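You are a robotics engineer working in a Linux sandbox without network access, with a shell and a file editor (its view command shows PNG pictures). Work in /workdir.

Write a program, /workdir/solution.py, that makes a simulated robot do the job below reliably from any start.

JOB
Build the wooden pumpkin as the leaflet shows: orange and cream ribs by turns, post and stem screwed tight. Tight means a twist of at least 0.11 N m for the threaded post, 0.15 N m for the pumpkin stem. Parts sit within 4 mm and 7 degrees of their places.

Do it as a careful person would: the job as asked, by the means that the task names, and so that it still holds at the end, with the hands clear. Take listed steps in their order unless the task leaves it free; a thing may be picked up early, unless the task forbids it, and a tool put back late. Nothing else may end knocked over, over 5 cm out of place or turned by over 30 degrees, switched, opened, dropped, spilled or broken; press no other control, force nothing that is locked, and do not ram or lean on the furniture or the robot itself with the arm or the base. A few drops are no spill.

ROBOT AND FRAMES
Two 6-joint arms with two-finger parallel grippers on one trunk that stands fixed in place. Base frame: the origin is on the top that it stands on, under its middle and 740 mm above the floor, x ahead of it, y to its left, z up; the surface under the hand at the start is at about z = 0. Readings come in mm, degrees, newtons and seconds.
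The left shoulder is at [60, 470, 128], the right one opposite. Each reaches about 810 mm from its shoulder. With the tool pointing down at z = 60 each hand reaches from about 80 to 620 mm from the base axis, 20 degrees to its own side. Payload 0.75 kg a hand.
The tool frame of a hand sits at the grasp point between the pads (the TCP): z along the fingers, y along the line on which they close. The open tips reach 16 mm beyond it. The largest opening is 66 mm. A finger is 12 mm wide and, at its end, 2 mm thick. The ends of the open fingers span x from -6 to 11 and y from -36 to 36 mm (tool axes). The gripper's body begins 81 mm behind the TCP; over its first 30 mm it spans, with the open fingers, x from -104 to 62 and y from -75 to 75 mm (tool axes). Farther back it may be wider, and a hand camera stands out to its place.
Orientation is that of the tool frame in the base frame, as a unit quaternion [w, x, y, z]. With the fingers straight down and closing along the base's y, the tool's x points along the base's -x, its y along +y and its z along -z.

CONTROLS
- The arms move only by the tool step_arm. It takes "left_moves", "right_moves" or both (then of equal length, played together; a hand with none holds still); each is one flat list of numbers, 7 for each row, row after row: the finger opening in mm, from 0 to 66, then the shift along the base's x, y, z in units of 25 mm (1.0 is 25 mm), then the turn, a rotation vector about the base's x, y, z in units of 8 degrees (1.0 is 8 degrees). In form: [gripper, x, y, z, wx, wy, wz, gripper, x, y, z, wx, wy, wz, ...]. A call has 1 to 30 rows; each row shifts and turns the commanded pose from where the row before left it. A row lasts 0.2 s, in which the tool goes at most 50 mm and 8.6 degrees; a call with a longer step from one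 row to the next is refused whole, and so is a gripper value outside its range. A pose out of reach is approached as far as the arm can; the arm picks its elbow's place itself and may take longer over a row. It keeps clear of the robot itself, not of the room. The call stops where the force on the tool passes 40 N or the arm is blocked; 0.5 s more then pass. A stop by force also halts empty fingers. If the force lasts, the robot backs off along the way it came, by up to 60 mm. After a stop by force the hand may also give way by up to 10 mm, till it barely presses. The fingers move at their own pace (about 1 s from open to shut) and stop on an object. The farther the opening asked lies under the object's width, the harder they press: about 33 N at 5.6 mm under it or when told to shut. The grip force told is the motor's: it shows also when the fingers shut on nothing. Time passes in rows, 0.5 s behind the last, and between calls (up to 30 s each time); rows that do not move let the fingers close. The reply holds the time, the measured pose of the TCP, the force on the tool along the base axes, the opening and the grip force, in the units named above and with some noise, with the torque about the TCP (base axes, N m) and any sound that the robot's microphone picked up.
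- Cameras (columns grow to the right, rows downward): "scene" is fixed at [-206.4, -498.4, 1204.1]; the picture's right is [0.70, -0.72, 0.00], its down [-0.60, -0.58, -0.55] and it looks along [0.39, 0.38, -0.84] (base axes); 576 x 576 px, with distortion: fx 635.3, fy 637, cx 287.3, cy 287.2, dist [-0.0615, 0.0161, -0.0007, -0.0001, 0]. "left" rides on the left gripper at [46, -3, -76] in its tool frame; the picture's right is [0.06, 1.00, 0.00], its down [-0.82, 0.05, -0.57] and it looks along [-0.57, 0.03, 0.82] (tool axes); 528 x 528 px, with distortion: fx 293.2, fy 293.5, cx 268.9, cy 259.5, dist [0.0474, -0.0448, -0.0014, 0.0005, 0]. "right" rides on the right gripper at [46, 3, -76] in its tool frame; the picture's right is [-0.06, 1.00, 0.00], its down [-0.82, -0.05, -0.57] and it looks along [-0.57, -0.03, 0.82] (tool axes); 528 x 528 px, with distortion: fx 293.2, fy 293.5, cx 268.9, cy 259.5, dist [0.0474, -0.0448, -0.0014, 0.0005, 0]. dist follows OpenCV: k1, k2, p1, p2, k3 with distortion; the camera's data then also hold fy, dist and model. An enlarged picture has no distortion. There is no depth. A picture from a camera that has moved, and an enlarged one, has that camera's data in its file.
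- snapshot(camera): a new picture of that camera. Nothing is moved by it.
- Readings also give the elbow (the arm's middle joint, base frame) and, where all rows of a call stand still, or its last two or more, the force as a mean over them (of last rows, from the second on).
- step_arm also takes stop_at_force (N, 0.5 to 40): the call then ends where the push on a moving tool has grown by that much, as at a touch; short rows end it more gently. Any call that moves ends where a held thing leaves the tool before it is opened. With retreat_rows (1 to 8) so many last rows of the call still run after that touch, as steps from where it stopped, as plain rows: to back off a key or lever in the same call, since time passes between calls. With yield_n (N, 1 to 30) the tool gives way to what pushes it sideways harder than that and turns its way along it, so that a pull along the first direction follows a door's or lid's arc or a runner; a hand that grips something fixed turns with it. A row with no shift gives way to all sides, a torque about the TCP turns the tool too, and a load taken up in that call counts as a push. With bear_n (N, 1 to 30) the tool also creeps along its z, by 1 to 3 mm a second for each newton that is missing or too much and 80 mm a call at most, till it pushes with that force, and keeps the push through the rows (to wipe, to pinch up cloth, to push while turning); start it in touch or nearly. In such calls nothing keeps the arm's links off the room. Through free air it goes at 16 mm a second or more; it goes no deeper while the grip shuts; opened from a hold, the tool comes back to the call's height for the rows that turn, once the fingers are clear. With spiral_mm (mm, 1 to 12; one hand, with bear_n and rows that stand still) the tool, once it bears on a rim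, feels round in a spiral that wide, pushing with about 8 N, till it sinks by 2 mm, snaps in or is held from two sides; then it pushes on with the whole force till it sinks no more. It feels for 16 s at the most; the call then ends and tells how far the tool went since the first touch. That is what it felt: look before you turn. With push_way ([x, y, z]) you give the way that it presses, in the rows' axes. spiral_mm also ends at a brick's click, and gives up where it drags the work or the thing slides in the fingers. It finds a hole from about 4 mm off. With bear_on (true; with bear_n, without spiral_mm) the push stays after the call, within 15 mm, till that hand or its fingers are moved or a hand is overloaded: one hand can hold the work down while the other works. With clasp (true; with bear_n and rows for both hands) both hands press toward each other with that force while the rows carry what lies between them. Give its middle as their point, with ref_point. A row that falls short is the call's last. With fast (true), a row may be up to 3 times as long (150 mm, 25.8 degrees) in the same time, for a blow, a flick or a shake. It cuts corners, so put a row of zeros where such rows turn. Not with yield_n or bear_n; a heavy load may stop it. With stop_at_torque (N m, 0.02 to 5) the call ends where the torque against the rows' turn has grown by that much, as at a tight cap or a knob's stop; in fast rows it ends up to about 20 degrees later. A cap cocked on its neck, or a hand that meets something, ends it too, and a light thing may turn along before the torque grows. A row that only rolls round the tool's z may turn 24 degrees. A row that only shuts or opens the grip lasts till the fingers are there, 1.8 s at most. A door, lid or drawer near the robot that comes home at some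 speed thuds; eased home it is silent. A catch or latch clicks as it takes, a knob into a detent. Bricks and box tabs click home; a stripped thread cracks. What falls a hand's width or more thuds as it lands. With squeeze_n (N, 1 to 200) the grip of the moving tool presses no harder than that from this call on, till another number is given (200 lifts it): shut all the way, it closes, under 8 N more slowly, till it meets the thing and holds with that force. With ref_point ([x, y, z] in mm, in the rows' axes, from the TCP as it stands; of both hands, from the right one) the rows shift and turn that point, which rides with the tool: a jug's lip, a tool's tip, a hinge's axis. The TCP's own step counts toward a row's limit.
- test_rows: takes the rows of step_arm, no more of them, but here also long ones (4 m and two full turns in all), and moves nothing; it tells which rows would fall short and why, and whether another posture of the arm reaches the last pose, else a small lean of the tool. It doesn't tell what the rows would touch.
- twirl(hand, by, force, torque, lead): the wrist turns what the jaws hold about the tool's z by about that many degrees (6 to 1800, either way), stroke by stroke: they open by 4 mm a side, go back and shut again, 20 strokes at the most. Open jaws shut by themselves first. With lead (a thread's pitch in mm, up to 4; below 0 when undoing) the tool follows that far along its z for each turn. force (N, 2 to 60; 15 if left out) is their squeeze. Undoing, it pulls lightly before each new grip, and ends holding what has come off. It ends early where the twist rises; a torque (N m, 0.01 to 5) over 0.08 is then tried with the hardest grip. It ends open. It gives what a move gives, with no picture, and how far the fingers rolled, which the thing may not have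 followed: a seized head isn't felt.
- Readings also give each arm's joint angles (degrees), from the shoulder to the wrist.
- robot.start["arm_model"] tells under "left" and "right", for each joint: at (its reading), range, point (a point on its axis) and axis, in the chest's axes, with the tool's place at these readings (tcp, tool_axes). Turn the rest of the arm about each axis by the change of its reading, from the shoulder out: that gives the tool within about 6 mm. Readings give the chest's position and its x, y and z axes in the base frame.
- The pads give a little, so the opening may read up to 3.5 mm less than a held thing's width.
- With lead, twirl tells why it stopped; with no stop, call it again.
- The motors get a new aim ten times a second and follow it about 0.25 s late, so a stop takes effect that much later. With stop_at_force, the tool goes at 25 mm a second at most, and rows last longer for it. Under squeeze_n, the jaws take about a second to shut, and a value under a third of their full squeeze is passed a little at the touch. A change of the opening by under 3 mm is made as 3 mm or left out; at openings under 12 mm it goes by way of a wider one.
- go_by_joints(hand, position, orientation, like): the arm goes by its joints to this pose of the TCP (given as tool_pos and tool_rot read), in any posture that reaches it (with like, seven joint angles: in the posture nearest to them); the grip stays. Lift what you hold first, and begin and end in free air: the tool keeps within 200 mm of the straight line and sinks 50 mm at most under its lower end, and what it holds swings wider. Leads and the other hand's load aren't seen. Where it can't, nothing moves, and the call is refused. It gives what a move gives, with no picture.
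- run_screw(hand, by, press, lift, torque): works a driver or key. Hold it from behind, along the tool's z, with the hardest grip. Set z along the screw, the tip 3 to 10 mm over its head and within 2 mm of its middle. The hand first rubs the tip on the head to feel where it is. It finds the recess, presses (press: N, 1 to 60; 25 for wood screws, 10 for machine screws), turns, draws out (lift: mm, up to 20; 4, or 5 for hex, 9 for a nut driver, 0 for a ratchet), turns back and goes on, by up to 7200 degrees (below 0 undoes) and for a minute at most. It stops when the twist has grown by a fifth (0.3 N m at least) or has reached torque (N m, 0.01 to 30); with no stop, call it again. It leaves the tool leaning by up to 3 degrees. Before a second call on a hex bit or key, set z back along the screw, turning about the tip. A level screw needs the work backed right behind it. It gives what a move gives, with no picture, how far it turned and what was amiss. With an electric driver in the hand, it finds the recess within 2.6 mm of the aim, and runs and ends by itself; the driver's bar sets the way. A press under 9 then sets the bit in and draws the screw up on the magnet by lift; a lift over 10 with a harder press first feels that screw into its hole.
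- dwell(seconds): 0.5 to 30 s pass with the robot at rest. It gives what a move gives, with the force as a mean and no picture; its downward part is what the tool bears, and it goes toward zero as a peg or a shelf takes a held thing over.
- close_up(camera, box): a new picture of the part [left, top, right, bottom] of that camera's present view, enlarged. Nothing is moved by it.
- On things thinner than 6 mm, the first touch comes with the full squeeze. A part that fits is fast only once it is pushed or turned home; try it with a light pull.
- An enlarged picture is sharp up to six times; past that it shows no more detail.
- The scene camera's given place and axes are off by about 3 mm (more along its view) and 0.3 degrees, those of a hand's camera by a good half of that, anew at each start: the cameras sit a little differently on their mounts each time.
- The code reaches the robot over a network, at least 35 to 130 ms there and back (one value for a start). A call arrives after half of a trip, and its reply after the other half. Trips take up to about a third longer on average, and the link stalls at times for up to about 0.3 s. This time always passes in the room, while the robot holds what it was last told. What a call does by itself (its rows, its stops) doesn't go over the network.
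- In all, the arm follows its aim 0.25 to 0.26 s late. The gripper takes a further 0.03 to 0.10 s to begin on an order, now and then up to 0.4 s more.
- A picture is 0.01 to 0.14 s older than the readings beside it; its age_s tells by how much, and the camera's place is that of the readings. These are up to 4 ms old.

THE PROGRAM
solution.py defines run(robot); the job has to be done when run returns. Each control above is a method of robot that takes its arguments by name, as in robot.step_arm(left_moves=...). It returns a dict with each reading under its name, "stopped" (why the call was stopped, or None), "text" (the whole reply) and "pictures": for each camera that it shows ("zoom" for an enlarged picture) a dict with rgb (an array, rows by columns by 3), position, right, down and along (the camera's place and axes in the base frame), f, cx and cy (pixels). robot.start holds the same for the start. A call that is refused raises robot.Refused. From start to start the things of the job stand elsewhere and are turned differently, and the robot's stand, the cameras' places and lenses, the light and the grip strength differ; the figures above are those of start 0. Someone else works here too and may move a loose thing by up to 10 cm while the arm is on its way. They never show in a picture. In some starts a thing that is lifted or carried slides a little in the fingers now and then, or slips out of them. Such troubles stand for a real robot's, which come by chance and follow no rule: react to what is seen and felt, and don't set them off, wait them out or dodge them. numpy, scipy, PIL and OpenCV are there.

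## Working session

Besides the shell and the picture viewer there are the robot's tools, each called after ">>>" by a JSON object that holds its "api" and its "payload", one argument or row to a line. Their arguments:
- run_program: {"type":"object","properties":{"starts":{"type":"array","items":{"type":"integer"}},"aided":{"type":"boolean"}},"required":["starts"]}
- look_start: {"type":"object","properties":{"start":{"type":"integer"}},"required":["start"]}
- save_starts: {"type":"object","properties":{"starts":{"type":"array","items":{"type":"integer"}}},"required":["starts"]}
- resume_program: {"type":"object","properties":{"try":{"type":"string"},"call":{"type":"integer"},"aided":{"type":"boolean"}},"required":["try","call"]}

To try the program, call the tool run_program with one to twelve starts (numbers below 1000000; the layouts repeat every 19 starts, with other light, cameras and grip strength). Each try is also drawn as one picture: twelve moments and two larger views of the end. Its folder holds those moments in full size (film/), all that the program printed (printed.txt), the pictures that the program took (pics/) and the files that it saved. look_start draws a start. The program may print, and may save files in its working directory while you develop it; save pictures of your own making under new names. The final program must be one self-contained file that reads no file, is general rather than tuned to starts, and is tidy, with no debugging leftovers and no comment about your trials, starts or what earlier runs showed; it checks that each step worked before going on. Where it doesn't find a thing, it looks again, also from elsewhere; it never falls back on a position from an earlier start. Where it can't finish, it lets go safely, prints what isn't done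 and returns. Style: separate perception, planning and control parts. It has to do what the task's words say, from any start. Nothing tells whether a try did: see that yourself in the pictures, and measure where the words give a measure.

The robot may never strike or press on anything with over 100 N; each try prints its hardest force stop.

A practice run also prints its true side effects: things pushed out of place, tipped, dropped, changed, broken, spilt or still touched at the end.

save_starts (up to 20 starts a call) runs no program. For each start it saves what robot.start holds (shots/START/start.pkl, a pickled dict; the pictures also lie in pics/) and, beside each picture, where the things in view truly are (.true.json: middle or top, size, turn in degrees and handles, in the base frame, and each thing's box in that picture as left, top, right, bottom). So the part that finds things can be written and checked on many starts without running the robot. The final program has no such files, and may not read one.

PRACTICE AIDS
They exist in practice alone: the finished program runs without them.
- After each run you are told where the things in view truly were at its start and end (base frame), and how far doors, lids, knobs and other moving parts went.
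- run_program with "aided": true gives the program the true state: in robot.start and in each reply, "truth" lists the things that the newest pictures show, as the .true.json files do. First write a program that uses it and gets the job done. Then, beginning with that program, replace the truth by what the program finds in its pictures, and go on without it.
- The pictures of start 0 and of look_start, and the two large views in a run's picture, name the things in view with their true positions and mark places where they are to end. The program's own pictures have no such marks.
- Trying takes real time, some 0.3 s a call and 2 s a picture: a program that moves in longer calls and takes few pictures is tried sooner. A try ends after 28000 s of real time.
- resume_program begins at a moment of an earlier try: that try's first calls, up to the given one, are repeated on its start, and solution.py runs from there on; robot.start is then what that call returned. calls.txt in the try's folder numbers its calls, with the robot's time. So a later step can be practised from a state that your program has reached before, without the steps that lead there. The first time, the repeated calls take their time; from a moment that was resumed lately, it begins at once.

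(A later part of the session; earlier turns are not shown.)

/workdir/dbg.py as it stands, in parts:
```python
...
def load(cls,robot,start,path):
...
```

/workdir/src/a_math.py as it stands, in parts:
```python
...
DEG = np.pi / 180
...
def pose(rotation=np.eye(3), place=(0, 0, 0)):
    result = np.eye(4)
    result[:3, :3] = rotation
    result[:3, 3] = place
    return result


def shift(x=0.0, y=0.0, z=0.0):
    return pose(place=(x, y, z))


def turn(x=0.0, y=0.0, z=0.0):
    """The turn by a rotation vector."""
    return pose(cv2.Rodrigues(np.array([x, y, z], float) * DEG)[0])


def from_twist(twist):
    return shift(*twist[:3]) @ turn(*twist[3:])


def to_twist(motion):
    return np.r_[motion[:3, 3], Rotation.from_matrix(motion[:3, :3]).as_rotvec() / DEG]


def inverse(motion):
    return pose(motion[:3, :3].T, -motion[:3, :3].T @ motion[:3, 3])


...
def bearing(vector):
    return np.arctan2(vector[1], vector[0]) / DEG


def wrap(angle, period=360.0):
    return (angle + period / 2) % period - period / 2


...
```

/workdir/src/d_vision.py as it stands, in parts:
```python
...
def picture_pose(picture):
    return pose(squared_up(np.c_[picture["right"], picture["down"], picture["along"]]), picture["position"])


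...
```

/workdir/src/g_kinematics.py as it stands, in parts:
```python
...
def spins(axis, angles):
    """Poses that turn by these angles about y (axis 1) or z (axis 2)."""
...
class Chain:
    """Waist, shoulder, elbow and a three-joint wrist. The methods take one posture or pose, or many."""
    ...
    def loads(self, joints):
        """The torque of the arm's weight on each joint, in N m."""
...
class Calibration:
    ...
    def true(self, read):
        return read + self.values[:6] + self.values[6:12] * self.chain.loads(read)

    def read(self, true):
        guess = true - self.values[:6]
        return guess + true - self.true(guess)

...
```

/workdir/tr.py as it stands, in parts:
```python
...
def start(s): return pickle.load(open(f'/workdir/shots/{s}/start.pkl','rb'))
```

>>> {"api": "run_program", "payload": {
  "starts": [4,6,7,8,9,10,11,12],
  "aided": true
}}

```text
start 4: the program ran to its end; ended at 163 s after 57 calls; force stops 0; side effects: none; picture: runs/031_start4/film.png
truly, at the start (base frame, mm): round pumpkin base middle [226.0, -47.0, 19.0], turned -63.0 degrees; orange rib middle [405.0, 426.0, 78.0], turned 164.0 degrees; cream rib middle [381.0, 341.0, 78.0], turned 164.0 degrees; orange rib middle [393.0, 383.0, 78.0], turned 164.0 degrees; cream rib middle [474.0, -237.0, 78.0], turned -168.0 degrees; orange rib middle [465.0, -194.0, 78.0], turned -168.0 degrees; cream rib middle [369.0, 298.0, 78.0], turned 164.0 degrees; orange rib middle [483.0, -280.0, 78.0], turned -168.0 degrees; cream rib middle [492.0, -324.0, 78.0], turned -168.0 degrees; green crown middle [303.0, 141.0, 11.0], turned -120.0 degrees; wooden leaf middle [113.0, -254.0, 43.0], turned 180.0 degrees; wooden leaf middle [113.0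, -298.0, 43.0], turned 180.0 degrees; threaded post middle [351.0, 258.0, 81.0], turned 74.0 degrees; pumpkin stem middle [214.0, -215.0, 22.0], turned 63.0 degrees; long rib rack middle [375.0, 343.0, 11.0], turned -106.0 degrees; short rib rack middle [472.0, -260.0, 11.0], turned -78.0 degrees
truly, at the end (base frame, mm): round pumpkin base middle [226.0, -47.0, 19.0], turned -63.0 degrees; orange rib middle [405.0, 426.0, 78.0], turned 164.0 degrees; cream rib middle [381.0, 341.0, 78.0], turned 164.0 degrees; orange rib middle [393.0, 383.0, 78.0], turned 164.0 degrees; cream rib middle [474.0, -237.0, 78.0], turned -168.0 degrees; orange rib middle [465.0, -194.0, 78.0], turned -168.0 degrees; cream rib middle [369.0, 298.0, 78.0], turned 164.0 degrees; orange rib middle [483.0, -280.0, 78.0], turned -168.0 degrees; cream rib middle [492.0, -324.0, 78.0], turned -168.0 degrees; green crown middle [303.0, 141.0, 11.0], turned -120.0 degrees; wooden leaf middle [113.0, -254.0, 43.0], turned 180.0 degrees; wooden leaf middle [113.0, -298.0, 43.0], turned 180.0 degrees; threaded post middle [351.0, 258.0, 81.0], turned 74.0 degrees; pumpkin stem middle [214.0, -215.0, 22.0], turned 63.0 degrees; turkey head middle [465.0, 820.0, 55.0], turned -90.0 degrees; turkey wing middle [267.0, 820.0, 27.0], turned -180.0 degrees
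.08] -16.19 [2.88 3.14 2.59 1.91 2.12 3.42 3.19 0.84 2.89 2.3  4.26 2.39 3.04 3.08 2.66 2.37 2.45 2.52] [ 1.29 -0.78  0.17  0.71 -2.   -1.12 -0.    0.06 -0.04  0.99 -0.1   0.    1.12 -0.33  0.02 -0.08 -0.18 -0.14]
[ 54   148s cpu  34]   fit f0054_45 base:0.93 | cam[-1.  -0.2  0.6  0.2  0.   0. ]
[ 54   148s cpu  34]   fit f0054_46 base:0.93 | 
[ 54   148s cpu  35]   calib [223.57 -43.1 ] -16.2 [2.88 3.14 2.59 1.91 2.12 3.42 3.19 0.84 2.9  2.3  4.27 2.32 3.28 3.23 2.78 2.07 2.1  2.57 2.23] [ 1.31 -0.78  0.24  0.73 -2.01 -1.1  -0.    0.06 -0.06  1.12 -0.11 -0.    1.05 -0.31  0.05 -0.07 -0.17 -0.13]
[ 56   156s cpu  35]   fit f0056_47 base:0.90 | cam[ 0.3  1.9 -0.   0.5 -0.  -0.2]
[ 56   156s cpu  35]   fit f0056_48 base:0.90 | 
[ 56   156s cpu  37]   calib [223.56 -43.13] -16.2 [2.88 3.14 2.6  1.9  2.11 3.42 3.19 0.84 2.89 2.3  4.24 2.47 3.03 3.41 2.81 2.1  2.3  2.41 2.38 3.14] [ 1.29 -0.81  0.28  0.76 -2.02 -1.11 -0.    0.06 -0.07  1.16 -0.08  0.    1.05 -0.31  0.12 -0.04 -0.17 -0.13]
.........................................................................................................................................................................................................................................................................................................................................................................................................................................................................................................................................................................................................................................................................................................................................................................................................................................................................................................................................................................................................................................................................................................................................................................................................................................................................................................................................................................................................................................................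...................................................................................................

start 6: the program ran to its end; ended at 172 s after 58 calls; force stops 0; side effects: none; picture: runs/031_start6/film.png
truly, at the start (base frame, mm): round pumpkin base middle [229.0, -83.0, 19.0], turned -93.0 degrees; orange rib middle [371.0, 407.0, 78.0], turned -157.0 degrees; cream rib middle [406.0, 326.0, 78.0], turned -157.0 degrees; orange rib middle [389.0, 367.0, 78.0], turned -157.0 degrees; cream rib middle [441.0, -277.0, 78.0], turned -141.0 degrees; orange rib middle [414.0, -243.0, 78.0], turned -141.0 degrees; cream rib middle [424.0, 286.0, 78.0], turned -157.0 degrees; orange rib middle [469.0, -311.0, 78.0], turned -141.0 degrees; cream rib middle [497.0, -345.0, 78.0], turned -141.0 degrees; green crown middle [233.0, 145.0, 11.0], turned -88.0 degrees; wooden leaf middle [214.0, -294.0, 43.0], turned -149.0 degrees; wooden leaf middle [236.0, -332.0, 43.0], turned -149.0 degrees; threaded post middle [435.0, 243.0, 81.0], turned 113.0 degrees; pumpkin stem middle [245.0, -214.0, 22.0], turned 88.0 degrees; long rib rack middle [400.0, 324.0, 11.0], turned -67.0 degrees; leaf block middle [245.0, -301.0, 11.0], turned -59.0 degrees
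truly, at the end (base frame, mm): round pumpkin base middle [229.0, -83.0, 19.0], turned -93.0 degrees; orange rib middle [371.0, 407.0, 78.0], turned -157.0 degrees; cream rib middle [406.0, 326.0, 78.0], turned -157.0 degrees; orange rib middle [389.0, 367.0, 78.0], turned -157.0 degrees; cream rib middle [441.0, -277.0, 78.0], turned -141.0 degrees; orange rib middle [414.0, -243.0, 78.0], turned -141.0 degrees; cream rib middle [424.0, 286.0, 78.0], turned -157.0 degrees; orange rib middle [469.0, -311.0, 78.0], turned -141.0 degrees; cream rib middle [497.0, -345.0, 78.0], turned -141.0 degrees; green crown middle [233.0, 145.0, 11.0], turned -88.0 degrees; wooden leaf middle [214.0, -294.0, 43.0], turned -149.0 degrees; wooden leaf middle [236.0, -332.0, 43.0], turned -149.0 degrees; threaded post middle [435.0, 243.0, 81.0], turned 113.0 degrees; pumpkin stem middle [245.0, -214.0, 22.0], turned 88.0 degrees; turkey wing middle [267.0, 820.0, 27.0], turned -180.0 degrees; turkey head middle [465.0, 820.0, 55.0], turned -90.0 degrees
5.2 ] -2.95 [1.03 1.46 1.31 1.21 1.02 2.02 1.14 1.68 1.46 1.77 3.19 1.41 2.28 1.29 0.87 3.51 2.17 2.74] [ 0.34  0.14 -0.06 -1.65 -0.23 -0.42  0.    0.01  0.04 -0.15 -0.15  0.   -0.34 -1.06  1.82 -0.24 -0.01 -0.  ]
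[ 54   152s cpu  32]   fit f0054_44 base:0.92 | cam[ 0.6  0.6  0.6  0.  -0.2 -0.1]
[ 54   152s cpu  32]   fit f0054_45 base:0.92 | 
[ 54   152s cpu  33]   calib [230.56 -85.15] -2.96 [1.01 1.43 1.3  1.2  1.03 1.99 1.13 1.66 1.45 1.76 3.18 1.45 2.52 1.16 1.07 3.52 2.2  2.69 1.46] [ 0.34  0.11 -0.03 -1.61 -0.25 -0.41 -0.    0.01  0.04 -0.07 -0.15 -0.   -0.31 -1.    1.91 -0.24 -0.01 -0.01]
[ 57   165s cpu  33]   fit f0057_46 base:0.90 | cam[-0.3 -2.7 -1.5  0.2 -0.1 -0.1]
[ 57   165s cpu  33]   fit f0057_47 base:0.90 | 
[ 57   165s cpu  35]   calib [230.51 -85.16] -2.97 [1.01 1.44 1.3  1.2  1.03 2.   1.13 1.66 1.45 1.76 3.3  1.41 2.67 1.   1.21 3.65 2.16 2.58 1.3  1.41] [ 0.33  0.09 -0.01 -1.59 -0.25 -0.42 -0.    0.01  0.04 -0.05 -0.15  0.   -0.27 -0.94  1.95 -0.22 -0.02 -0.01]
............................................................................................................................................................................................................................................................................................................................................................................................................................................................................................................................................................................................................................................................................................................................................................................................................................................................................................................................................................................................................................................................................................................................................................................................................................................................................................................................................................................................................................................................................................................................................................

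start 7: the program crashed; ended at 26 s after 11 calls; force stops 0; side effects: none; picture: runs/031_start7/film.png
truly, at the start (base frame, mm): round pumpkin base middle [259.0, -73.0, 19.0], turned -82.0 degrees; orange rib middle [352.0, 451.0, 78.0], turned 178.0 degrees; cream rib middle [348.0, 363.0, 78.0], turned 178.0 degrees; orange rib middle [350.0, 407.0, 78.0], turned 178.0 degrees; cream rib middle [477.0, -283.0, 78.0], turned -151.0 degrees; orange rib middle [455.0, -244.0, 78.0], turned -151.0 degrees; cream rib middle [346.0, 319.0, 78.0], turned 178.0 degrees; orange rib middle [498.0, -321.0, 78.0], turned -151.0 degrees; cream rib middle [520.0, -360.0, 78.0], turned -151.0 degrees; green crown middle [154.0, 123.0, 11.0], turned -98.0 degrees; wooden leaf middle [245.0, -310.0, 43.0], turned -177.0 degrees; wooden leaf middle [248.0, -354.0, 43.0], turned -177.0 degrees; threaded post middle [338.0, 276.0, 81.0], turned 88.0 degrees; pumpkin stem middle [102.0, -202.0, 22.0], turned 74.0 degrees; short rib rack middle [482.0, -305.0, 11.0], turned -61.0 degrees; leaf block middle [270.0, -331.0, 11.0], turned -87.0 degrees
truly, at the end (base frame, mm): round pumpkin base middle [259.0, -73.0, 19.0], turned -82.0 degrees; orange rib middle [352.0, 451.0, 78.0], turned 178.0 degrees; cream rib middle [348.0, 363.0, 78.0], turned 178.0 degrees; orange rib middle [350.0, 407.0, 78.0], turned 178.0 degrees; cream rib middle [477.0, -283.0, 78.0], turned -151.0 degrees; orange rib middle [455.0, -244.0, 78.0], turned -151.0 degrees; cream rib middle [346.0, 319.0, 78.0], turned 178.0 degrees; orange rib middle [498.0, -321.0, 78.0], turned -151.0 degrees; cream rib middle [520.0, -360.0, 78.0], turned -151.0 degrees; green crown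 middle [154.0, 123.0, 11.0], turned -98.0 degrees; threaded post middle [338.0, 276.0, 81.0], turned 88.0 degrees; pumpkin stem middle [102.0, -202.0, 22.0], turned 74.0 degrees; turkey wing middle [267.0, 820.0, 27.0], turned -180.0 degrees; turkey head middle [465.0, 820.0, 55.0], turned -90.0 degrees; turkey feet middle [386.0, 830.0, 25.0], turned -90.0 degrees; turkey beak middle [321.0, 900.0, 51.0], turned -90.0 degrees
[  7     8s cpu  12]   fit f0007_1 base:0.92 | base[-1.1 -1.6  0.   0.  -0.   8.2]
[  8     8s cpu  16]   fit f0008_2 rack:0.67 rib:0.94 rib:0.90 rib:0.94 rib:0.94 post:0.90 | long rack[0.6 2.9 0.  0.  0.  0.6] orange rib[ 0.3 -0.2  0.6 -0.5 -0.2  0.1]
[  9     8s cpu  18]   fit f0009_3 rack:0.71 rib:0.92 rib:0.91 rib:0.88 rib:0.92 | short rack[ 2.8 -0.4 -0.  -0.  -0.  -0.8]
[ 10     8s cpu  18]   fit f0010_4 stem:0.84 | stem[-0.1 -0.8  0.   0.   0.   6. ]
[ 11     8s cpu  18]   fit f0011_5 crown:0.91 | crown[-0.8 -3.5 -0.   0.  -0.   3.4]
[ 11     8s cpu  18]   fit f0011_6 crown:0.90 | 
Traceback (most recent call last):
  File "solution.py", line 1933, in run
    c.eyes.note_leaflet(); c.find_missing(); b0=w.base.world().copy(); w0={t.name:t.world().copy() for t in w.things if t.frame.parent is None}
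                           ~~~~~~~~~~~~~~^^
  File "solution.py", line 1580, in find_missing
    raise Trouble("not found: " + ", ".join(thing.name for thing in self.world.missing))
<run_path>.Trouble: not found: leaf block

Traceback (most recent call last):
  File "solution.py", line 1936, in run
    _pickle.dump(dict(b0=b0,w0=w0,s=[([a.calibration for a in c.arms].index(s.calibration),s.read,s.camera,s.covariance) for s in c.sightings]),open('sight.pkl','wb'))
                         ^^
UnboundLocalError: cannot access local variable 'b0' where it is not associated with a value

start 8: the program ran to its end; ended at 166 s after 58 calls; force stops 0; side effects: none; picture: runs/031_start8/film.png
truly, at the start (base frame, mm): round pumpkin base middle [234.0, -21.0, 19.0], turned -101.0 degrees; orange rib middle [495.0, 357.0, 78.0], turned 141.0 degrees; cream rib middle [439.0, 289.0, 78.0], turned 141.0 degrees; orange rib middle [467.0, 323.0, 78.0], turned 141.0 degrees; cream rib middle [458.0, -331.0, 78.0], turned 152.0 degrees; orange rib middle [479.0, -292.0, 78.0], turned 152.0 degrees; cream rib middle [411.0, 255.0, 78.0], turned 141.0 degrees; orange rib middle [437.0, -370.0, 78.0], turned 152.0 degrees; cream rib middle [417.0, -409.0, 78.0], turned 152.0 degrees; green crown middle [257.0, 188.0, 11.0], turned -102.0 degrees; wooden leaf middle [217.0, -286.0, 43.0], turned -165.0 degrees; wooden leaf middle [229.0, -328.0, 43.0], turned -165.0 degrees; threaded post middle [378.0, 225.0, 81.0], turned 51.0 degrees; pumpkin stem middle [228.0, -178.0, 22.0], turned 64.0 degrees; short rib rack middle [442.0, -347.0, 11.0], turned -118.0 degrees; leaf block middle [245.0, -301.0, 11.0], turned -75.0 degrees
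truly, at the end (base frame, mm): round pumpkin base middle [234.0, -21.0, 19.0], turned -101.0 degrees; orange rib middle [495.0, 357.0, 78.0], turned 141.0 degrees; cream rib middle [439.0, 289.0, 78.0], turned 141.0 degrees; orange rib middle [467.0, 323.0, 78.0], turned 141.0 degrees; cream rib middle [458.0, -331.0, 78.0], turned 152.0 degrees; orange rib middle [479.0, -292.0, 78.0], turned 152.0 degrees; cream rib middle [411.0, 255.0, 78.0], turned 141.0 degrees; orange rib middle [437.0, -370.0, 78.0], turned 152.0 degrees; cream rib middle [417.0, -409.0, 78.0], turned 152.0 degrees; green crown middle [257.0, 188.0, 11.0], turned -102.0 degrees; wooden leaf middle [217.0, -286.0, 43.0], turned -165.0 degrees; wooden leaf middle [229.0, -328.0, 43.0], turned -165.0 degrees; threaded post middle [378.0, 225.0, 81.0], turned 51.0 degrees; pumpkin stem middle [228.0, -178.0, 22.0], turned 64.0 degrees; turkey wing middle [267.0, 820.0, 27.0], turned -180.0 degrees; turkey head middle [465.0, 820.0, 55.0], turned -90.0 degrees
.99] -10.99 [1.96 2.29 2.39 1.86 3.42 3.75 1.55 2.63 2.51 2.54 3.25 4.09 4.71 3.96 4.1  3.98 4.55 4.05] [-1.84 -1.53  0.96  4.42 -1.7  -2.93 -0.    0.06 -0.    0.81 -0.09 -0.   -2.11 -0.24  0.29 -0.16  0.07  0.06]
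[ 54   148s cpu  35]   fit f0054_44 base:0.93 | cam[-0.2 -1.9  0.6 -0.4  0.1  0.1]
[ 54   148s cpu  35]   fit f0054_45 base:0.93 | 
[ 54   148s cpu  37]   calib [239.31 -21.93] -11.0 [1.97 2.32 2.43 1.87 3.46 3.8  1.58 2.63 2.53 2.57 3.12 3.45 5.37 3.71 5.1  4.42 3.73 4.16 4.18] [-1.79 -1.47  0.97  4.39 -1.73 -2.9   0.    0.06 -0.    0.64 -0.18 -0.   -2.12 -0.35 -0.09 -0.25  0.07  0.06]
[ 57   159s cpu  37]   fit f0057_46 base:0.91 | cam[ 0.5  1.8  0.2  0.3 -0.1 -0.1]
[ 57   159s cpu  37]   fit f0057_47 base:0.91 | 
[ 57   159s cpu  38]   calib [239.25 -22.  ] -11.0 [1.96 2.3  2.41 1.86 3.44 3.77 1.57 2.63 2.52 2.55 3.16 3.72 5.04 3.64 4.51 4.16 4.29 4.18 4.78 2.3 ] [-1.83 -1.53  1.03  4.43 -1.71 -2.92 -0.    0.06 -0.01  0.71 -0.14 -0.   -2.09 -0.31  0.16 -0.21  0.07  0.05]
............................................................................................................................................................................................................................................................................................................................................................................................................................................................................................................................................................................................................................................................................................................................................................................................................................................................................................................................................................................................................................................................................................................................................................................................................................................................................................................................................................................................................................................................................................................................................................

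start 9: the program ran to its end; ended at 176 s after 59 calls; force stops 0; side effects: none; picture: runs/031_start9/film.png
truly, at the start (base frame, mm): round pumpkin base middle [243.0, -28.0, 19.0], turned -93.0 degrees; orange rib middle [444.0, 391.0, 78.0], turned -157.0 degrees; cream rib middle [477.0, 310.0, 78.0], turned -157.0 degrees; orange rib middle [461.0, 350.0, 78.0], turned -157.0 degrees; cream rib middle [483.0, -374.0, 78.0], turned 165.0 degrees; orange rib middle [494.0, -332.0, 78.0], turned 165.0 degrees; cream rib middle [494.0, 269.0, 78.0], turned -157.0 degrees; orange rib middle [471.0, -416.0, 78.0], turned 165.0 degrees; cream rib middle [460.0, -459.0, 78.0], turned 165.0 degrees; green crown middle [280.0, 140.0, 11.0], turned -65.0 degrees; wooden leaf middle [284.0, -327.0, 43.0], turned 143.0 degrees; wooden leaf middle [258.0, -362.0, 43.0], turned 143.0 degrees; threaded post middle [505.0, 226.0, 81.0], turned 113.0 degrees; pumpkin stem middle [196.0, -245.0, 22.0], turned 99.0 degrees; long rib rack middle [471.0, 307.0, 11.0], turned -67.0 degrees; leaf block middle [289.0, -358.0, 11.0], turned -127.0 degrees
truly, at the end (base frame, mm): round pumpkin base middle [243.0, -28.0, 19.0], turned -93.0 degrees; orange rib middle [444.0, 391.0, 78.0], turned -157.0 degrees; cream rib middle [477.0, 310.0, 78.0], turned -157.0 degrees; orange rib middle [461.0, 350.0, 78.0], turned -157.0 degrees; cream rib middle [483.0, -374.0, 78.0], turned 165.0 degrees; orange rib middle [494.0, -332.0, 78.0], turned 165.0 degrees; cream rib middle [494.0, 269.0, 78.0], turned -157.0 degrees; orange rib middle [471.0, -416.0, 78.0], turned 165.0 degrees; cream rib middle [460.0, -459.0, 78.0], turned 165.0 degrees; green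 crown middle [280.0, 140.0, 11.0], turned -65.0 degrees; wooden leaf middle [284.0, -327.0, 43.0], turned 143.0 degrees; wooden leaf middle [258.0, -362.0, 43.0], turned 143.0 degrees; threaded post middle [505.0, 226.0, 81.0], turned 113.0 degrees; pumpkin stem middle [196.0, -245.0, 22.0], turned 99.0 degrees; leaf block middle [289.0, -358.0, 11.0], turned -127.0 degrees; leaf pane middle [330.0, -939.0, 66.0], turned 0.0 degrees
  152s cpu  34]   calib [245.38 -27.17] -2.93 [2.62 2.14 2.59 3.44 1.93 1.2  1.33 1.33 2.05 1.72 2.85 1.05 0.68 1.37 1.65 1.53 2.06 1.37] [ 1.11  0.35 -0.31 -1.9  -1.45 -2.14 -0.   -0.   -0.   -0.05 -0.11 -0.    1.79 -0.28  1.7  -0.23  0.14  0.07]
[ 55   157s cpu  34]   fit f0055_44 base:0.89 | 
[ 55   157s cpu  34]   fit f0055_45 base:0.89 | 
[ 55   157s cpu  36]   calib [245.21 -27.25] -2.95 [2.62 2.14 2.59 3.44 1.93 1.2  1.33 1.33 2.06 1.72 3.   1.14 0.84 1.61 1.47 1.69 1.69 1.56 1.6 ] [ 1.12  0.32 -0.31 -1.9  -1.44 -2.1   0.    0.    0.    0.02 -0.1  -0.    1.73 -0.27  1.66 -0.23  0.16  0.08]
[ 58   168s cpu  36]   fit f0058_46 base:0.88 | cam[-0.4 -2.8 -1.8  0.2  0.1  0.1]
[ 58   168s cpu  36]   fit f0058_47 base:0.88 | 
[ 58   168s cpu  37]   calib [245.25 -27.19] -2.95 [2.62 2.12 2.59 3.44 1.91 1.21 1.33 1.33 2.05 1.72 2.98 1.03 0.79 1.58 1.6  1.72 1.74 1.6  1.62 1.03] [ 1.12  0.32 -0.31 -1.9  -1.45 -2.1  -0.    0.    0.    0.03 -0.09 -0.    1.7  -0.26  1.75 -0.22  0.17  0.09]
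............................................................................................................................................................................................................................................................................................................................................................................................................................................................................................................................................................................................................................................................................................................................................................................................................................................................................................................................................................................................................................................................................................................................................................................................................................................................................................................................................................................................................................................................................................................................................................

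start 10: the program crashed; ended at 29 s after 11 calls; force stops 0; side effects: none; picture: runs/031_start10/film.png
truly, at the start (base frame, mm): round pumpkin base middle [249.0, -43.0, 19.0], turned -65.0 degrees; orange rib middle [366.0, 402.0, 78.0], turned -144.0 degrees; cream rib middle [418.0, 331.0, 78.0], turned -144.0 degrees; orange rib middle [392.0, 367.0, 78.0], turned -144.0 degrees; cream rib middle [477.0, -382.0, 78.0], turned 153.0 degrees; orange rib middle [497.0, -343.0, 78.0], turned 153.0 degrees; cream rib middle [444.0, 295.0, 78.0], turned -144.0 degrees; orange rib middle [458.0, -421.0, 78.0], turned 153.0 degrees; cream rib middle [438.0, -461.0, 78.0], turned 153.0 degrees; green crown middle [170.0, 175.0, 11.0], turned -90.0 degrees; wooden leaf middle [177.0, -318.0, 43.0], turned -143.0 degrees; wooden leaf middle [203.0, -353.0, 43.0], turned -143.0 degrees; threaded post middle [464.0, 256.0, 81.0], turned 126.0 degrees; pumpkin stem middle [349.0, -212.0, 22.0], turned 97.0 degrees; long rib rack middle [412.0, 327.0, 11.0], turned -54.0 degrees; leaf block middle [209.0, -322.0, 11.0], turned -53.0 degrees
truly, at the end (base frame, mm): round pumpkin base middle [249.0, -43.0, 19.0], turned -65.0 degrees; orange rib middle [366.0, 402.0, 78.0], turned -144.0 degrees; cream rib middle [418.0, 331.0, 78.0], turned -144.0 degrees; orange rib middle [392.0, 367.0, 78.0], turned -144.0 degrees; cream rib middle [477.0, -382.0, 78.0], turned 153.0 degrees; orange rib middle [497.0, -343.0, 78.0], turned 153.0 degrees; cream rib middle [444.0, 295.0, 78.0], turned -144.0 degrees; orange rib middle [458.0, -421.0, 78.0], turned 153.0 degrees; cream rib middle [438.0, -461.0, 78.0], turned 153.0 degrees; green crown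 middle [170.0, 175.0, 11.0], turned -90.0 degrees; wooden leaf middle [177.0, -318.0, 43.0], turned -143.0 degrees; wooden leaf middle [203.0, -353.0, 43.0], turned -143.0 degrees; threaded post middle [464.0, 256.0, 81.0], turned 126.0 degrees; pumpkin stem middle [349.0, -212.0, 22.0], turned 97.0 degrees; turkey wing middle [267.0, 820.0, 27.0], turned -180.0 degrees; turkey feet middle [386.0, 830.0, 25.0], turned -90.0 degrees
[  7    11s cpu  13]   fit f0007_1 base:0.89 | base[-1.7 -0.2  0.   0.   0.   8.5]
[  7    11s cpu  13]   fit f0007_2 base:0.67 | 
[  8    11s cpu  16]   fit f0008_3 rack:0.60 rib:0.94 rib:0.94 rib:0.93 rib:0.94 | short rack[ 1.4  0.8 -0.  -0.  -0.   1.4] orange rib[ 0.2 -0.1 -0.9  0.1  0.1 -0.1] cream rib[ 0.2 -0.2 -1.   0.1  0.  -0.1] orange rib[ 0.2 -0.1 -1.2  0.2 -0.1 -0.3] cream rib[ 0.1 -0.4 -1.1  0.2  0.  -0.1]
[  9    11s cpu  18]   fit f0009_4 rack:0.90 rib:0.95 rib:0.95 rib:0.93 rib:0.78 post:0.00 | long rack[ 1.  -0.6 -0.  -0.  -0.  -0.3] cream rib[ 0.2 -0.1 -0.4  0.8 -0.1 -0.3]
[ 10    11s cpu  18]   fit f0010_5 stem:0.48 | stem[-0.  -0.9  7.1 -0.1 -0.  -0. ]
[ 11    11s cpu  18]   fit f0011_6 crown:0.83 | crown[ -1.7   1.9   0.   -0.   -0.  -13.1]
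[ 11    11s cpu  18]   fit f0011_7 crown:0.83 | 
Traceback (most recent call last):
  File "solution.py", line 1933, in run
    c.eyes.note_leaflet(); c.find_missing(); b0=w.base.world().copy(); w0={t.name:t.world().copy() for t in w.things if t.frame.parent is None}
                           ~~~~~~~~~~~~~~^^
  File "solution.py", line 1580, in find_missing
    raise Trouble("not found: " + ", ".join(thing.name for thing in self.world.missing))
<run_path>.Trouble: not found: leaf block

Traceback (most recent call last):
  File "solution.py", line 1936, in run
    _pickle.dump(dict(b0=b0,w0=w0,s=[([a.calibration for a in c.arms].index(s.calibration),s.read,s.camera,s.covariance) for s in c.sightings]),open('sight.pkl','wb'))
                         ^^
UnboundLocalError: cannot access local variable 'b0' where it is not associated with a value

start 11: the program ran to its end; ended at 163 s after 56 calls; force stops 0; side effects: none; picture: runs/031_start11/film.png
truly, at the start (base frame, mm): round pumpkin base middle [252.0, -4.0, 19.0], turned -76.0 degrees; orange rib middle [429.0, 399.0, 78.0], turned 176.0 degrees; cream rib middle [423.0, 312.0, 78.0], turned 176.0 degrees; orange rib middle [426.0, 356.0, 78.0], turned 176.0 degrees; cream rib middle [560.0, -272.0, 78.0], turned -179.0 degrees; orange rib middle [560.0, -228.0, 78.0], turned -179.0 degrees; cream rib middle [419.0, 268.0, 78.0], turned 176.0 degrees; orange rib middle [561.0, -316.0, 78.0], turned -179.0 degrees; cream rib middle [562.0, -360.0, 78.0], turned -179.0 degrees; green crown middle [255.0, 207.0, 11.0], turned -126.0 degrees; wooden leaf middle [340.0, -223.0, 43.0], turned 177.0 degrees; wooden leaf middle [338.0, -267.0, 43.0], turned 177.0 degrees; threaded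 post middle [410.0, 224.0, 81.0], turned 86.0 degrees; pumpkin stem middle [256.0, -161.0, 22.0], turned 83.0 degrees; long rib rack middle [416.0, 312.0, 11.0], turned -94.0 degrees; leaf block middle [362.0, -246.0, 11.0], turned -93.0 degrees
truly, at the end (base frame, mm): round pumpkin base middle [252.0, -4.0, 19.0], turned -76.0 degrees; orange rib middle [429.0, 399.0, 78.0], turned 176.0 degrees; cream rib middle [423.0, 312.0, 78.0], turned 176.0 degrees; orange rib middle [426.0, 356.0, 78.0], turned 176.0 degrees; cream rib middle [560.0, -272.0, 78.0], turned -179.0 degrees; orange rib middle [560.0, -228.0, 78.0], turned -179.0 degrees; cream rib middle [419.0, 268.0, 78.0], turned 176.0 degrees; orange rib middle [561.0, -316.0, 78.0], turned -179.0 degrees; cream rib middle [562.0, -360.0, 78.0], turned -179.0 degrees; green crown middle [255.0, 207.0, 11.0], turned -126.0 degrees; wooden leaf middle [340.0, -223.0, 43.0], turned 177.0 degrees; wooden leaf middle [338.0, -267.0, 43.0], turned 177.0 degrees; threaded post middle [410.0, 224.0, 81.0], turned 86.0 degrees; pumpkin stem middle [256.0, -161.0, 22.0], turned 83.0 degrees; leaf pane middle [330.0, -889.0, 66.0], turned 0.0 degrees; turkey wing middle [317.0, 870.0, 27.0], turned -180.0 degrees
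1.74] 14.81 [3.49 1.87 3.58 4.6  2.81 1.96 2.02 3.89 4.71 3.75 2.63 2.22 2.19 1.19 4.01 4.27 2.51 1.88] [ 1.17  0.21  0.1  -2.23 -1.79  3.13  0.   -0.03  0.03 -0.17 -0.02  0.    1.33 -1.18  1.52  0.14 -0.01 -0.01]
[ 53   150s cpu  34]   fit f0053_44 base:0.89 | cam[ 1.5 -3.4 -2.4 -0.  -0.1 -0.1]
[ 53   150s cpu  34]   fit f0053_45 base:0.89 | 
[ 53   150s cpu  35]   calib [253.44  -1.59] 14.81 [3.48 1.86 3.5  4.6  2.73 1.96 2.06 3.87 4.7  3.7  2.51 2.31 2.29 1.15 4.04 4.44 2.52 1.92 0.93] [ 1.18  0.23  0.08 -2.24 -1.79  3.15  0.   -0.03  0.03 -0.2  -0.    0.    1.39 -1.26  1.56  0.13 -0.02 -0.01]
[ 55   156s cpu  35]   fit f0055_46 base:0.93 | cam[-0.6 -1.1 -0.5 -0.1  0.2 -0.1]
[ 55   156s cpu  36]   fit f0055_47 base:0.93 | 
[ 55   156s cpu  37]   calib [253.61  -1.62] 14.84 [3.49 1.87 3.56 4.6  2.8  1.96 2.03 3.89 4.71 3.74 2.31 2.23 2.32 1.19 3.64 4.86 2.91 1.89 0.95 2.11] [ 1.17  0.19  0.08 -2.26 -1.8   3.1   0.   -0.03  0.03 -0.21  0.04  0.    1.27 -1.39  1.59  0.12  0.01  0.  ]
.........................................................................................................................................................................................................................................................................................................................................................................................................................................................................................................................................................................................................................................................................................................................................................................................................................................................................................................................................................................................................................................................................................................................................................................................................................................................................................................................................................................................................................................................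...................................................................................................

start 12: the program ran to its end; ended at 163 s after 58 calls; force stops 0; side effects: none; picture: runs/031_start12/film.png
truly, at the start (base frame, mm): round pumpkin base middle [236.0, -41.0, 19.0], turned -71.0 degrees; orange rib middle [451.0, 400.0, 78.0], turned -156.0 degrees; cream rib middle [487.0, 319.0, 78.0], turned -156.0 degrees; orange rib middle [469.0, 360.0, 78.0], turned -156.0 degrees; cream rib middle [437.0, -299.0, 78.0], turned 171.0 degrees; orange rib middle [444.0, -256.0, 78.0], turned 171.0 degrees; cream rib middle [505.0, 279.0, 78.0], turned -156.0 degrees; orange rib middle [430.0, -342.0, 78.0], turned 171.0 degrees; cream rib middle [423.0, -386.0, 78.0], turned 171.0 degrees; green crown middle [307.0, 140.0, 11.0], turned -59.0 degrees; wooden leaf middle [168.0, -264.0, 43.0], turned -163.0 degrees; wooden leaf middle [181.0, -306.0, 43.0], turned -163.0 degrees; threaded post middle [517.0, 236.0, 81.0], turned 114.0 degrees; pumpkin stem middle [287.0, -211.0, 22.0], turned 84.0 degrees; short rib rack middle [427.0, -320.0, 11.0], turned -99.0 degrees; long rib rack middle [481.0, 317.0, 11.0], turned -66.0 degrees
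truly, at the end (base frame, mm): round pumpkin base middle [236.0, -41.0, 19.0], turned -71.0 degrees; orange rib middle [451.0, 400.0, 78.0], turned -156.0 degrees; cream rib middle [487.0, 319.0, 78.0], turned -156.0 degrees; orange rib middle [469.0, 360.0, 78.0], turned -156.0 degrees; cream rib middle [437.0, -299.0, 78.0], turned 171.0 degrees; orange rib middle [444.0, -256.0, 78.0], turned 171.0 degrees; cream rib middle [505.0, 279.0, 78.0], turned -156.0 degrees; orange rib middle [430.0, -342.0, 78.0], turned 171.0 degrees; cream rib middle [423.0, -386.0, 78.0], turned 171.0 degrees; green crown middle [307.0, 140.0, 11.0], turned -59.0 degrees; wooden leaf middle [168.0, -264.0, 43.0], turned -163.0 degrees; wooden leaf middle [181.0, -306.0, 43.0], turned -163.0 degrees; threaded post middle [517.0, 236.0, 81.0], turned 114.0 degrees; pumpkin stem middle [287.0, -211.0, 22.0], turned 84.0 degrees; leaf pane middle [330.0, -939.0, 66.0], turned 0.0 degrees
3.59] 18.59 [1.89 1.14 3.13 1.41 2.91 1.52 1.72 0.57 1.22 1.29 2.69 1.6  2.89 1.48 1.18 1.91 1.84 1.13] [ 0.1   0.02  0.05 -1.84  1.42 -1.91  0.   -0.01  0.01  0.06  0.18  0.    0.76 -1.03 -0.98 -0.28  0.11  0.06]
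[ 55   152s cpu  37]   fit f0055_45 base:0.93 | cam[-0.6  1.5  0.4  0.2  0.1  0.1]
[ 55   152s cpu  37]   fit f0055_46 base:0.93 | 
[ 55   152s cpu  38]   calib [233.25 -43.69] 18.54 [1.9  1.13 3.13 1.41 2.9  1.51 1.72 0.57 1.22 1.29 3.19 1.84 2.79 1.45 1.12 2.3  1.36 1.28 1.98] [ 0.13 -0.02  0.08 -1.82  1.41 -1.86  0.   -0.01  0.02  0.07  0.15 -0.    0.75 -0.77 -1.05 -0.25  0.12  0.07]
[ 57   156s cpu  38]   fit f0057_47 base:0.93 | cam[-0.7  0.8  0.3  0.1  0.2  0.1]
[ 57   156s cpu  38]   fit f0057_48 base:0.93 | 
[ 57   156s cpu  39]   calib [233.2  -43.83] 18.55 [1.89 1.18 3.17 1.42 2.92 1.55 1.73 0.58 1.23 1.31 3.36 1.76 2.72 1.42 1.05 2.4  1.38 1.33 1.75 1.26] [ 0.12 -0.05  0.12 -1.8   1.4  -1.88 -0.   -0.    0.02  0.11  0.14  0.    0.74 -0.65 -1.08 -0.24  0.13  0.07]
............................................................................................................................................................................................................................................................................................................................................................................................................................................................................................................................................................................................................................................................................................................................................................................................................................................................................................................................................................................................................................................................................................................................................................................................................................................................................................................................................................................................................................................................................................................................................................
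```

```bash
cd /workdir; cat > a12.py <<'E'
import sys; exec(''.join(open(f).read() for f in sorted(__import__('glob').glob('src/[a-g]_*.py'))))
import json,pickle,glob
np.set_printoptions(precision=2,suppress=True,linewidth=220)
def data(s):
    d=pickle.load(open(f'runs/031_start{s}/sight.pkl','rb')); st=pickle.load(open(f'shots/{s}/start.pkl','rb'))
    T=[t for f in glob.glob(f'shots/{s}/pics/*scene*.true.json') for t in json.load(open(f))['things'] if 'base' in t['name']][0]
    yaw=bearing(d['b0'][:,0]); yt=yaw+wrap(T['yaw']-yaw,45)
    base=shift(*T['centre'][:2],24)@turn(z=np.clip(yaw,yt-0.5,yt+0.5))
    out=[]
    for k,side in enumerate(('left','right')):
        ch=Chain(st['arm_model'][side],np.array(st['chest position']))
        w,x,y,z=st[f'{side}_tool_rot']; rp=pose(Rotation.from_quat([x,y,z,w]).as_matrix(),st[f'{side}_tool_pos'])
        out.append((ch,inverse(rp)@picture_pose(st['pictures'][side]),[(r,base@c,cov) for a,r,c,cov in d['s'] if a==k]))
    return out,base,d['b0'],st
def model(ch,mount,p,read):
    q=read+p['off']+p['sag']*ch.loads(read)+p['gear']*read/100+p['sin']*np.sin(read*DEG)+p['cos']*np.cos(read*DEG)
    link=from_twist(np.r_[0,0,0,0,0,0.]) ; S=shift(*ch.shoulder); link=S@from_twist(p['foot'])@inverse(S)
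    for k,(axis,step,a) in enumerate(zip(ch.AXES,ch.steps,q)):
        link=link@step@shift(*p['len'][3*k:3*k+3])@spins(axis,a)
    return link@mount@from_twist(p['mount'])
def fit(ch,mount,S,spread):
    names=list(spread); full=dict(off=6,sag=6,gear=6,sin=6,cos=6,foot=6,len=18,mount=6)
    sp=np.concatenate([np.broadcast_to(spread[n],full[n]) for n in names]).astype(float)
    def unpack(v):
        p={n:np.zeros(k) for n,k in full.items()}; i=0
        for n in names: p[n]=(v*sp)[i:i+full[n]]; i+=full[n]
        return p
    W=[np.linalg.inv(np.linalg.cholesky(cov+np.diag([0.3]*3+[0.1]*3)**2)) for r,c,cov in S]
    def raw(v):
        p=unpack(v); return np.array([to_twist(inverse(c)@model(ch,mount,p,r)) for r,c,cov in S])
    f=lambda v: np.r_[np.concatenate([w@e for w,e in zip(W,raw(v))]),v]
    r=least_squares(f,np.zeros(len(sp))); 
    ev=2*r.cost+np.linalg.slogdet(r.jac.T@r.jac)[1]
    return unpack(r.x),2*r.cost,ev,raw(r.x)
if __name__=='__main__':
  base=dict(off=[1.5,1,1,3,3,3],sag=[1e-3,0.04,0.06,0.5,0.5,1e-3],mount=[1.7]*3+[0.17]*3)
  D={s:data(s) for s in (4,6,8,9,11,12)}
  for s,(arms,b,b0,st) in D.items():
    print(s,'scene err',to_twist(inverse(b)@b0)[[0,1,5]])
    for ch,mount,S in arms:
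        p,c,ev,raw=fit(ch,mount,S,base); print('  ',round(c),p['off'],p['sag'],p['mount'],raw.std(0))
  for name,extra in dict(none={},foot=dict(foot=[3,3,3,.3,.3,.01]),len=dict(len=2),gear=dict(gear=0.7),sincos=dict(sin=0.7,cos=0.7),sag=dict(sag=[1e-3,.1,.2,1,1,1e-3]),mount=dict(mount=[3]*3+[1]*3)).items():
    res=[fit(ch,mount,S,{**base,**extra})[2] for s,(arms,*_) in D.items() for ch,mount,S in arms]
    print(name,np.round(res),round(sum(res)))
E
python a12.py
```

```text
4 scene err [ 2.42 -3.71  0.  ]
   510 [ 2.28  2.04 -1.62 -2.79  4.64 -1.29] [-0.   -0.06 -0.07 -0.75 -0.31  0.  ] [ 1.99  2.18 -2.36 -0.2  -0.04 -0.06] [1.74 2.95 1.62 0.68 0.35 0.24]
   227 [ 0.58 -2.31  1.36  1.08 -2.19 -0.36] [ 0.    0.14 -0.1   1.98  0.24  0.  ] [ 1.22 -1.85  1.82 -0.08 -0.17 -0.13] [1.12 1.81 0.86 0.34 0.26 0.14]
6 scene err [ 1.32  3.34 -0.  ]
   66 [ 0.61 -1.12  0.88 -1.61 -0.53 -4.04] [ 0.    0.06 -0.    0.53 -0.04  0.  ] [ 0.3  -1.75 -2.86 -0.13  0.11  0.06] [0.68 0.88 0.27 0.16 0.11 0.12]
   68 [ 0.71  0.53 -0.35 -1.68 -0.25 -0.4 ] [-0.   -0.02  0.05 -0.35 -0.17  0.  ] [-0.23 -0.94  1.71 -0.25 -0.02 -0.01] [0.74 0.96 0.35 0.19 0.13 0.11]
8 scene err [-1.93  2.74  0.  ]
   198 [ 0.4  -2.35  1.55 -2.41 -1.36  0.02] [-0.    0.12 -0.08  1.3  -0.07 -0.  ] [ 1.7  -3.56  0.44 -0.19  0.   -0.02] [1.26 1.33 0.78 0.25 0.22 0.16]
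   187 [-1.32 -2.14  1.51  4.55 -1.73 -2.78] [-0.    0.09 -0.05  1.12  0.05  0.  ] [-2.06 -1.15  1.13 -0.24  0.08  0.07] [1.41 1.35 0.43 0.33 0.28 0.13]
9 scene err [-9.28  6.68 -0.14]
   60 [ 0.92  0.24 -0.82 -2.3   1.56  0.02] [ 0.    0.02 -0.02  0.18 -0.02  0.  ] [-2.28 -0.66 -0.55 -0.22 -0.09 -0.04] [0.68 0.63 0.35 0.17 0.16 0.11]
   107 [ 1.19 -0.67  0.24 -1.74 -1.5  -1.5 ] [-0.    0.05 -0.    0.56  0.21 -0.  ] [ 1.91 -1.87  3.2  -0.29  0.14  0.08] [0.46 1.39 0.7  0.31 0.08 0.09]
11 scene err [-3.86  3.21  0.03]
   150 [-1.58  0.65 -0.74  4.18  0.74 -2.61] [ 0.   -0.03 -0.04 -0.1  -0.21  0.  ] [ 0.61  2.08  3.78 -0.2   0.05  0.02] [1.68 1.01 0.84 0.2  0.29 0.21]
   100 [ 1.14 -0.85  0.76 -2.13 -1.82  3.36] [0.   0.03 0.04 0.36 0.06 0.  ] [ 1.3  -1.98  2.36  0.11  0.    0.  ] [0.78 1.27 0.61 0.26 0.2  0.11]
12 scene err [ 4.7  -4.04 -0.  ]
   60 [ 0.51 -0.09  0.01 -1.21  0.56  2.02] [-0.    0.02  0.03  0.06 -0.08  0.  ] [-2.77 -0.46  0.98  0.01  0.13  0.13] [0.43 1.03 0.42 0.23 0.09 0.07]
   165 [ 0.17  1.57 -0.93 -2.1   1.48 -2.4 ] [ 0.   -0.1   0.03 -0.91 -0.11 -0.  ] [ 0.71  0.48 -2.77 -0.23  0.12  0.07] [1.01 1.5  0.81 0.34 0.18 0.14]
none [583. 303. 140. 144. 274. 263. 137. 183. 226. 175. 135. 240.] 2802
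foot [151. 152. 111. 132. 123. 130. 129. 120. 147. 147. 109. 132.] 1583
len [180. 178. 119. 129. 149. 176. 143. 126. 152. 138. 120. 140.] 1751
gear [471. 280. 138. 157. 224. 265. 146. 176. 203. 176. 138. 212.] 2586
sincos [475. 272. 149. 167. 225. 248. 157. 184. 210. 183. 149. 217.] 2637
sag [577. 273. 142. 145. 260. 257. 141. 185. 229. 177. 138. 236.] 2763
mount [589. 309. 147. 151. 279. 269. 144. 185. 230. 182. 142. 245.] 2872
```

```bash
cd /workdir; cat > a13.py <<'E'
from a12 import *
D={s:data(s) for s in (4,6,8,9,11,12)}
base=dict(off=[0.01,0.7,0.7,3,3,3],sag=[1e-3,0.04,0.06,0.5,0.5,1e-3],mount=[1.7]*3+[0.17]*3,foot=[6,6,6,1,1,1])
for s,(arms,b,b0,st) in D.items():
    print(s,st['chest position'],np.array(st['chest axes']).ravel())
    for ch,mount,S in arms:
        p,c,ev,raw=fit(ch,mount,S,base); print('  ',round(c),round(ev),p['off'],p['sag'][1:5],p['foot'],p['mount'],raw.std(0))
for name,extra in dict(none={},t=dict(foot=[6,6,6,.01,.01,1]),r=dict(foot=[.01,.01,.01,1,1,1]),r2=dict(foot=[.01,.01,.01,2,2,2]),len=dict(len=1),gear=dict(gear=0.5),sag=dict(sag=[1e-3,.02,.03,.25,.25,1e-3])).items():
    res=[fit(ch,mount,S,{**base,**extra})[2] for s,(arms,*_) in D.items() for ch,mount,S in arms]
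    print(name,np.round(res),round(sum(res)))
E
python a13.py
```

```text
4 [-0.0, 0.0, 127.9] [1. 0. 0. 0. 1. 0. 0. 0. 1.]
   47 137 [ 0.   -0.62 -0.32 -2.78  4.44 -2.55] [ 0.04 -0.01  0.37 -0.22] [15.06  0.23 -2.7  -0.08  0.47  0.94] [ 1.18  0.27  0.56 -0.16  0.05  0.01] [0.36 0.88 0.21 0.16 0.08 0.09]
   54 147 [-0.   -0.83 -0.41  0.14 -1.81 -0.88] [ 0.04 -0.02  0.42 -0.01] [-10.16   0.14  -1.92   0.04   0.66  -0.12] [ 1.26 -0.08 -0.34 -0.09 -0.23 -0.18] [0.75 0.85 0.33 0.2  0.18 0.06]
6 [-0.1, -0.1, 128.0] [1. 0. 0. 0. 1. 0. 0. 0. 1.]
   25 114 [ 0.    0.12  0.29 -1.57 -0.59 -3.53] [0.02 0.01 0.31 0.07] [-5.77  0.32  2.42 -0.25 -0.1   1.1 ] [ 0.71 -1.54 -3.26 -0.15  0.06  0.02] [0.3  0.42 0.16 0.08 0.05 0.07]
   43 137 [ 0.   -0.01  0.19 -1.37 -0.19 -0.44] [ 0.02  0.01  0.05 -0.23] [ 1.52  1.37 -0.92 -0.09 -0.28  0.67] [-0.2  -0.69  1.46 -0.22 -0.01 -0.01] [0.67 0.87 0.24 0.18 0.16 0.07]
8 [-0.0, -0.0, 127.9] [1. 0. 0. 0. 1. 0. 0. 0. 1.]
   27 121 [ 0.   -0.43 -0.22 -1.8  -1.32  0.47] [ 0.01 -0.    0.02  0.02] [-8.93  2.6   0.35 -0.02  0.52  0.88] [ 2.06 -2.45 -1.26 -0.22 -0.01 -0.03] [0.34 0.45 0.28 0.1  0.08 0.06]
   36 130 [-0.   -0.83  0.25  3.71 -1.74 -2.48] [ 0.    0.01  0.03 -0.01] [-2.72 -3.17 -0.77  0.32  0.78 -1.03] [-1.77  0.17  0.07 -0.21 -0.02 -0.  ] [0.49 0.69 0.24 0.18 0.11 0.08]
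9 [-0.2, -0.1, 128.0] [ 1.  0.  0. -0.  1.  0.  0.  0.  1.]
   41 135 [ 0.   -0.21 -0.83 -2.09  1.61 -0.21] [ 0.03 -0.01 -0.02 -0.06] [ 1.35  0.   -1.65  0.08  0.29  0.72] [-2.38 -0.44 -0.83 -0.22 -0.07 -0.03] [0.52 0.66 0.21 0.14 0.11 0.09]
   31 123 [ 0.    0.24 -0.28 -1.8  -1.43 -2.06] [-0.   -0.01 -0.05 -0.16] [-6.04  0.75 -0.46 -0.17 -0.11  0.6 ] [ 1.7  -0.18  1.4  -0.23  0.18  0.1 ] [0.43 0.75 0.27 0.17 0.09 0.09]
11 [0.2, -0.1, 128.0] [1. 0. 0. 0. 1. 0. 0. 0. 1.]
   55 147 [-0.   -0.57 -0.46  4.47  0.95 -2.21] [ 0.02 -0.03 -0.13 -0.33] [-2.43 -4.26 -2.18  0.11  0.81 -1.17] [ 0.38  2.94  2.96 -0.16  0.1   0.06] [0.67 0.64 0.28 0.14 0.15 0.12]
   59 151 [ 0.   -0.34  0.4  -2.07 -1.58  3.11] [ 0.01  0.02  0.02 -0.11] [-3.18  0.73 -2.8   0.03 -0.26  0.79] [ 1.3  -0.57  0.78  0.17 -0.   -0.  ] [0.85 0.94 0.29 0.2  0.2  0.1 ]
12 [0.1, -0.1, 128.0] [1. 0. 0. 0. 1. 0. 0. 0. 1.]
   21 113 [ 0.    0.4  -0.07 -1.4   0.68  2.15] [ 0.02 -0.   -0.04 -0.21] [-1.73 -0.09 -0.72 -0.05 -0.43  0.7 ] [-2.59  0.08  0.11 -0.01  0.11  0.11] [0.19 0.67 0.24 0.14 0.06 0.04]
   42 134 [ 0.   -0.29  0.2  -1.76  1.47 -2.01] [0.01 0.01 0.13 0.08] [ 6.71  2.   -0.61 -0.1   0.02  0.58] [ 0.7  -0.46 -1.4  -0.24  0.13  0.07] [0.39 0.92 0.29 0.22 0.09 0.06]
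none [137. 147. 114. 137. 121. 130. 135. 123. 147. 151. 113. 134.] 1589
t [152. 178. 109. 140. 137. 223. 134. 121. 189. 149. 121. 127.] 1780
r [360. 290. 133. 139. 255. 171. 128. 161. 177. 162. 108. 208.] 2291
r2 [355. 293. 136. 143. 257. 173. 131. 164. 178. 165. 111. 210.] 2315
len [135. 148. 116. 134. 125. 133. 137. 126. 150. 143. 119. 133.] 1598
gear [146. 153. 123. 145. 131. 140. 145. 133. 155. 159. 123. 144.] 1697
sag [137. 146. 112. 135. 118. 127. 133. 121. 147. 149. 111. 132.] 1568
```

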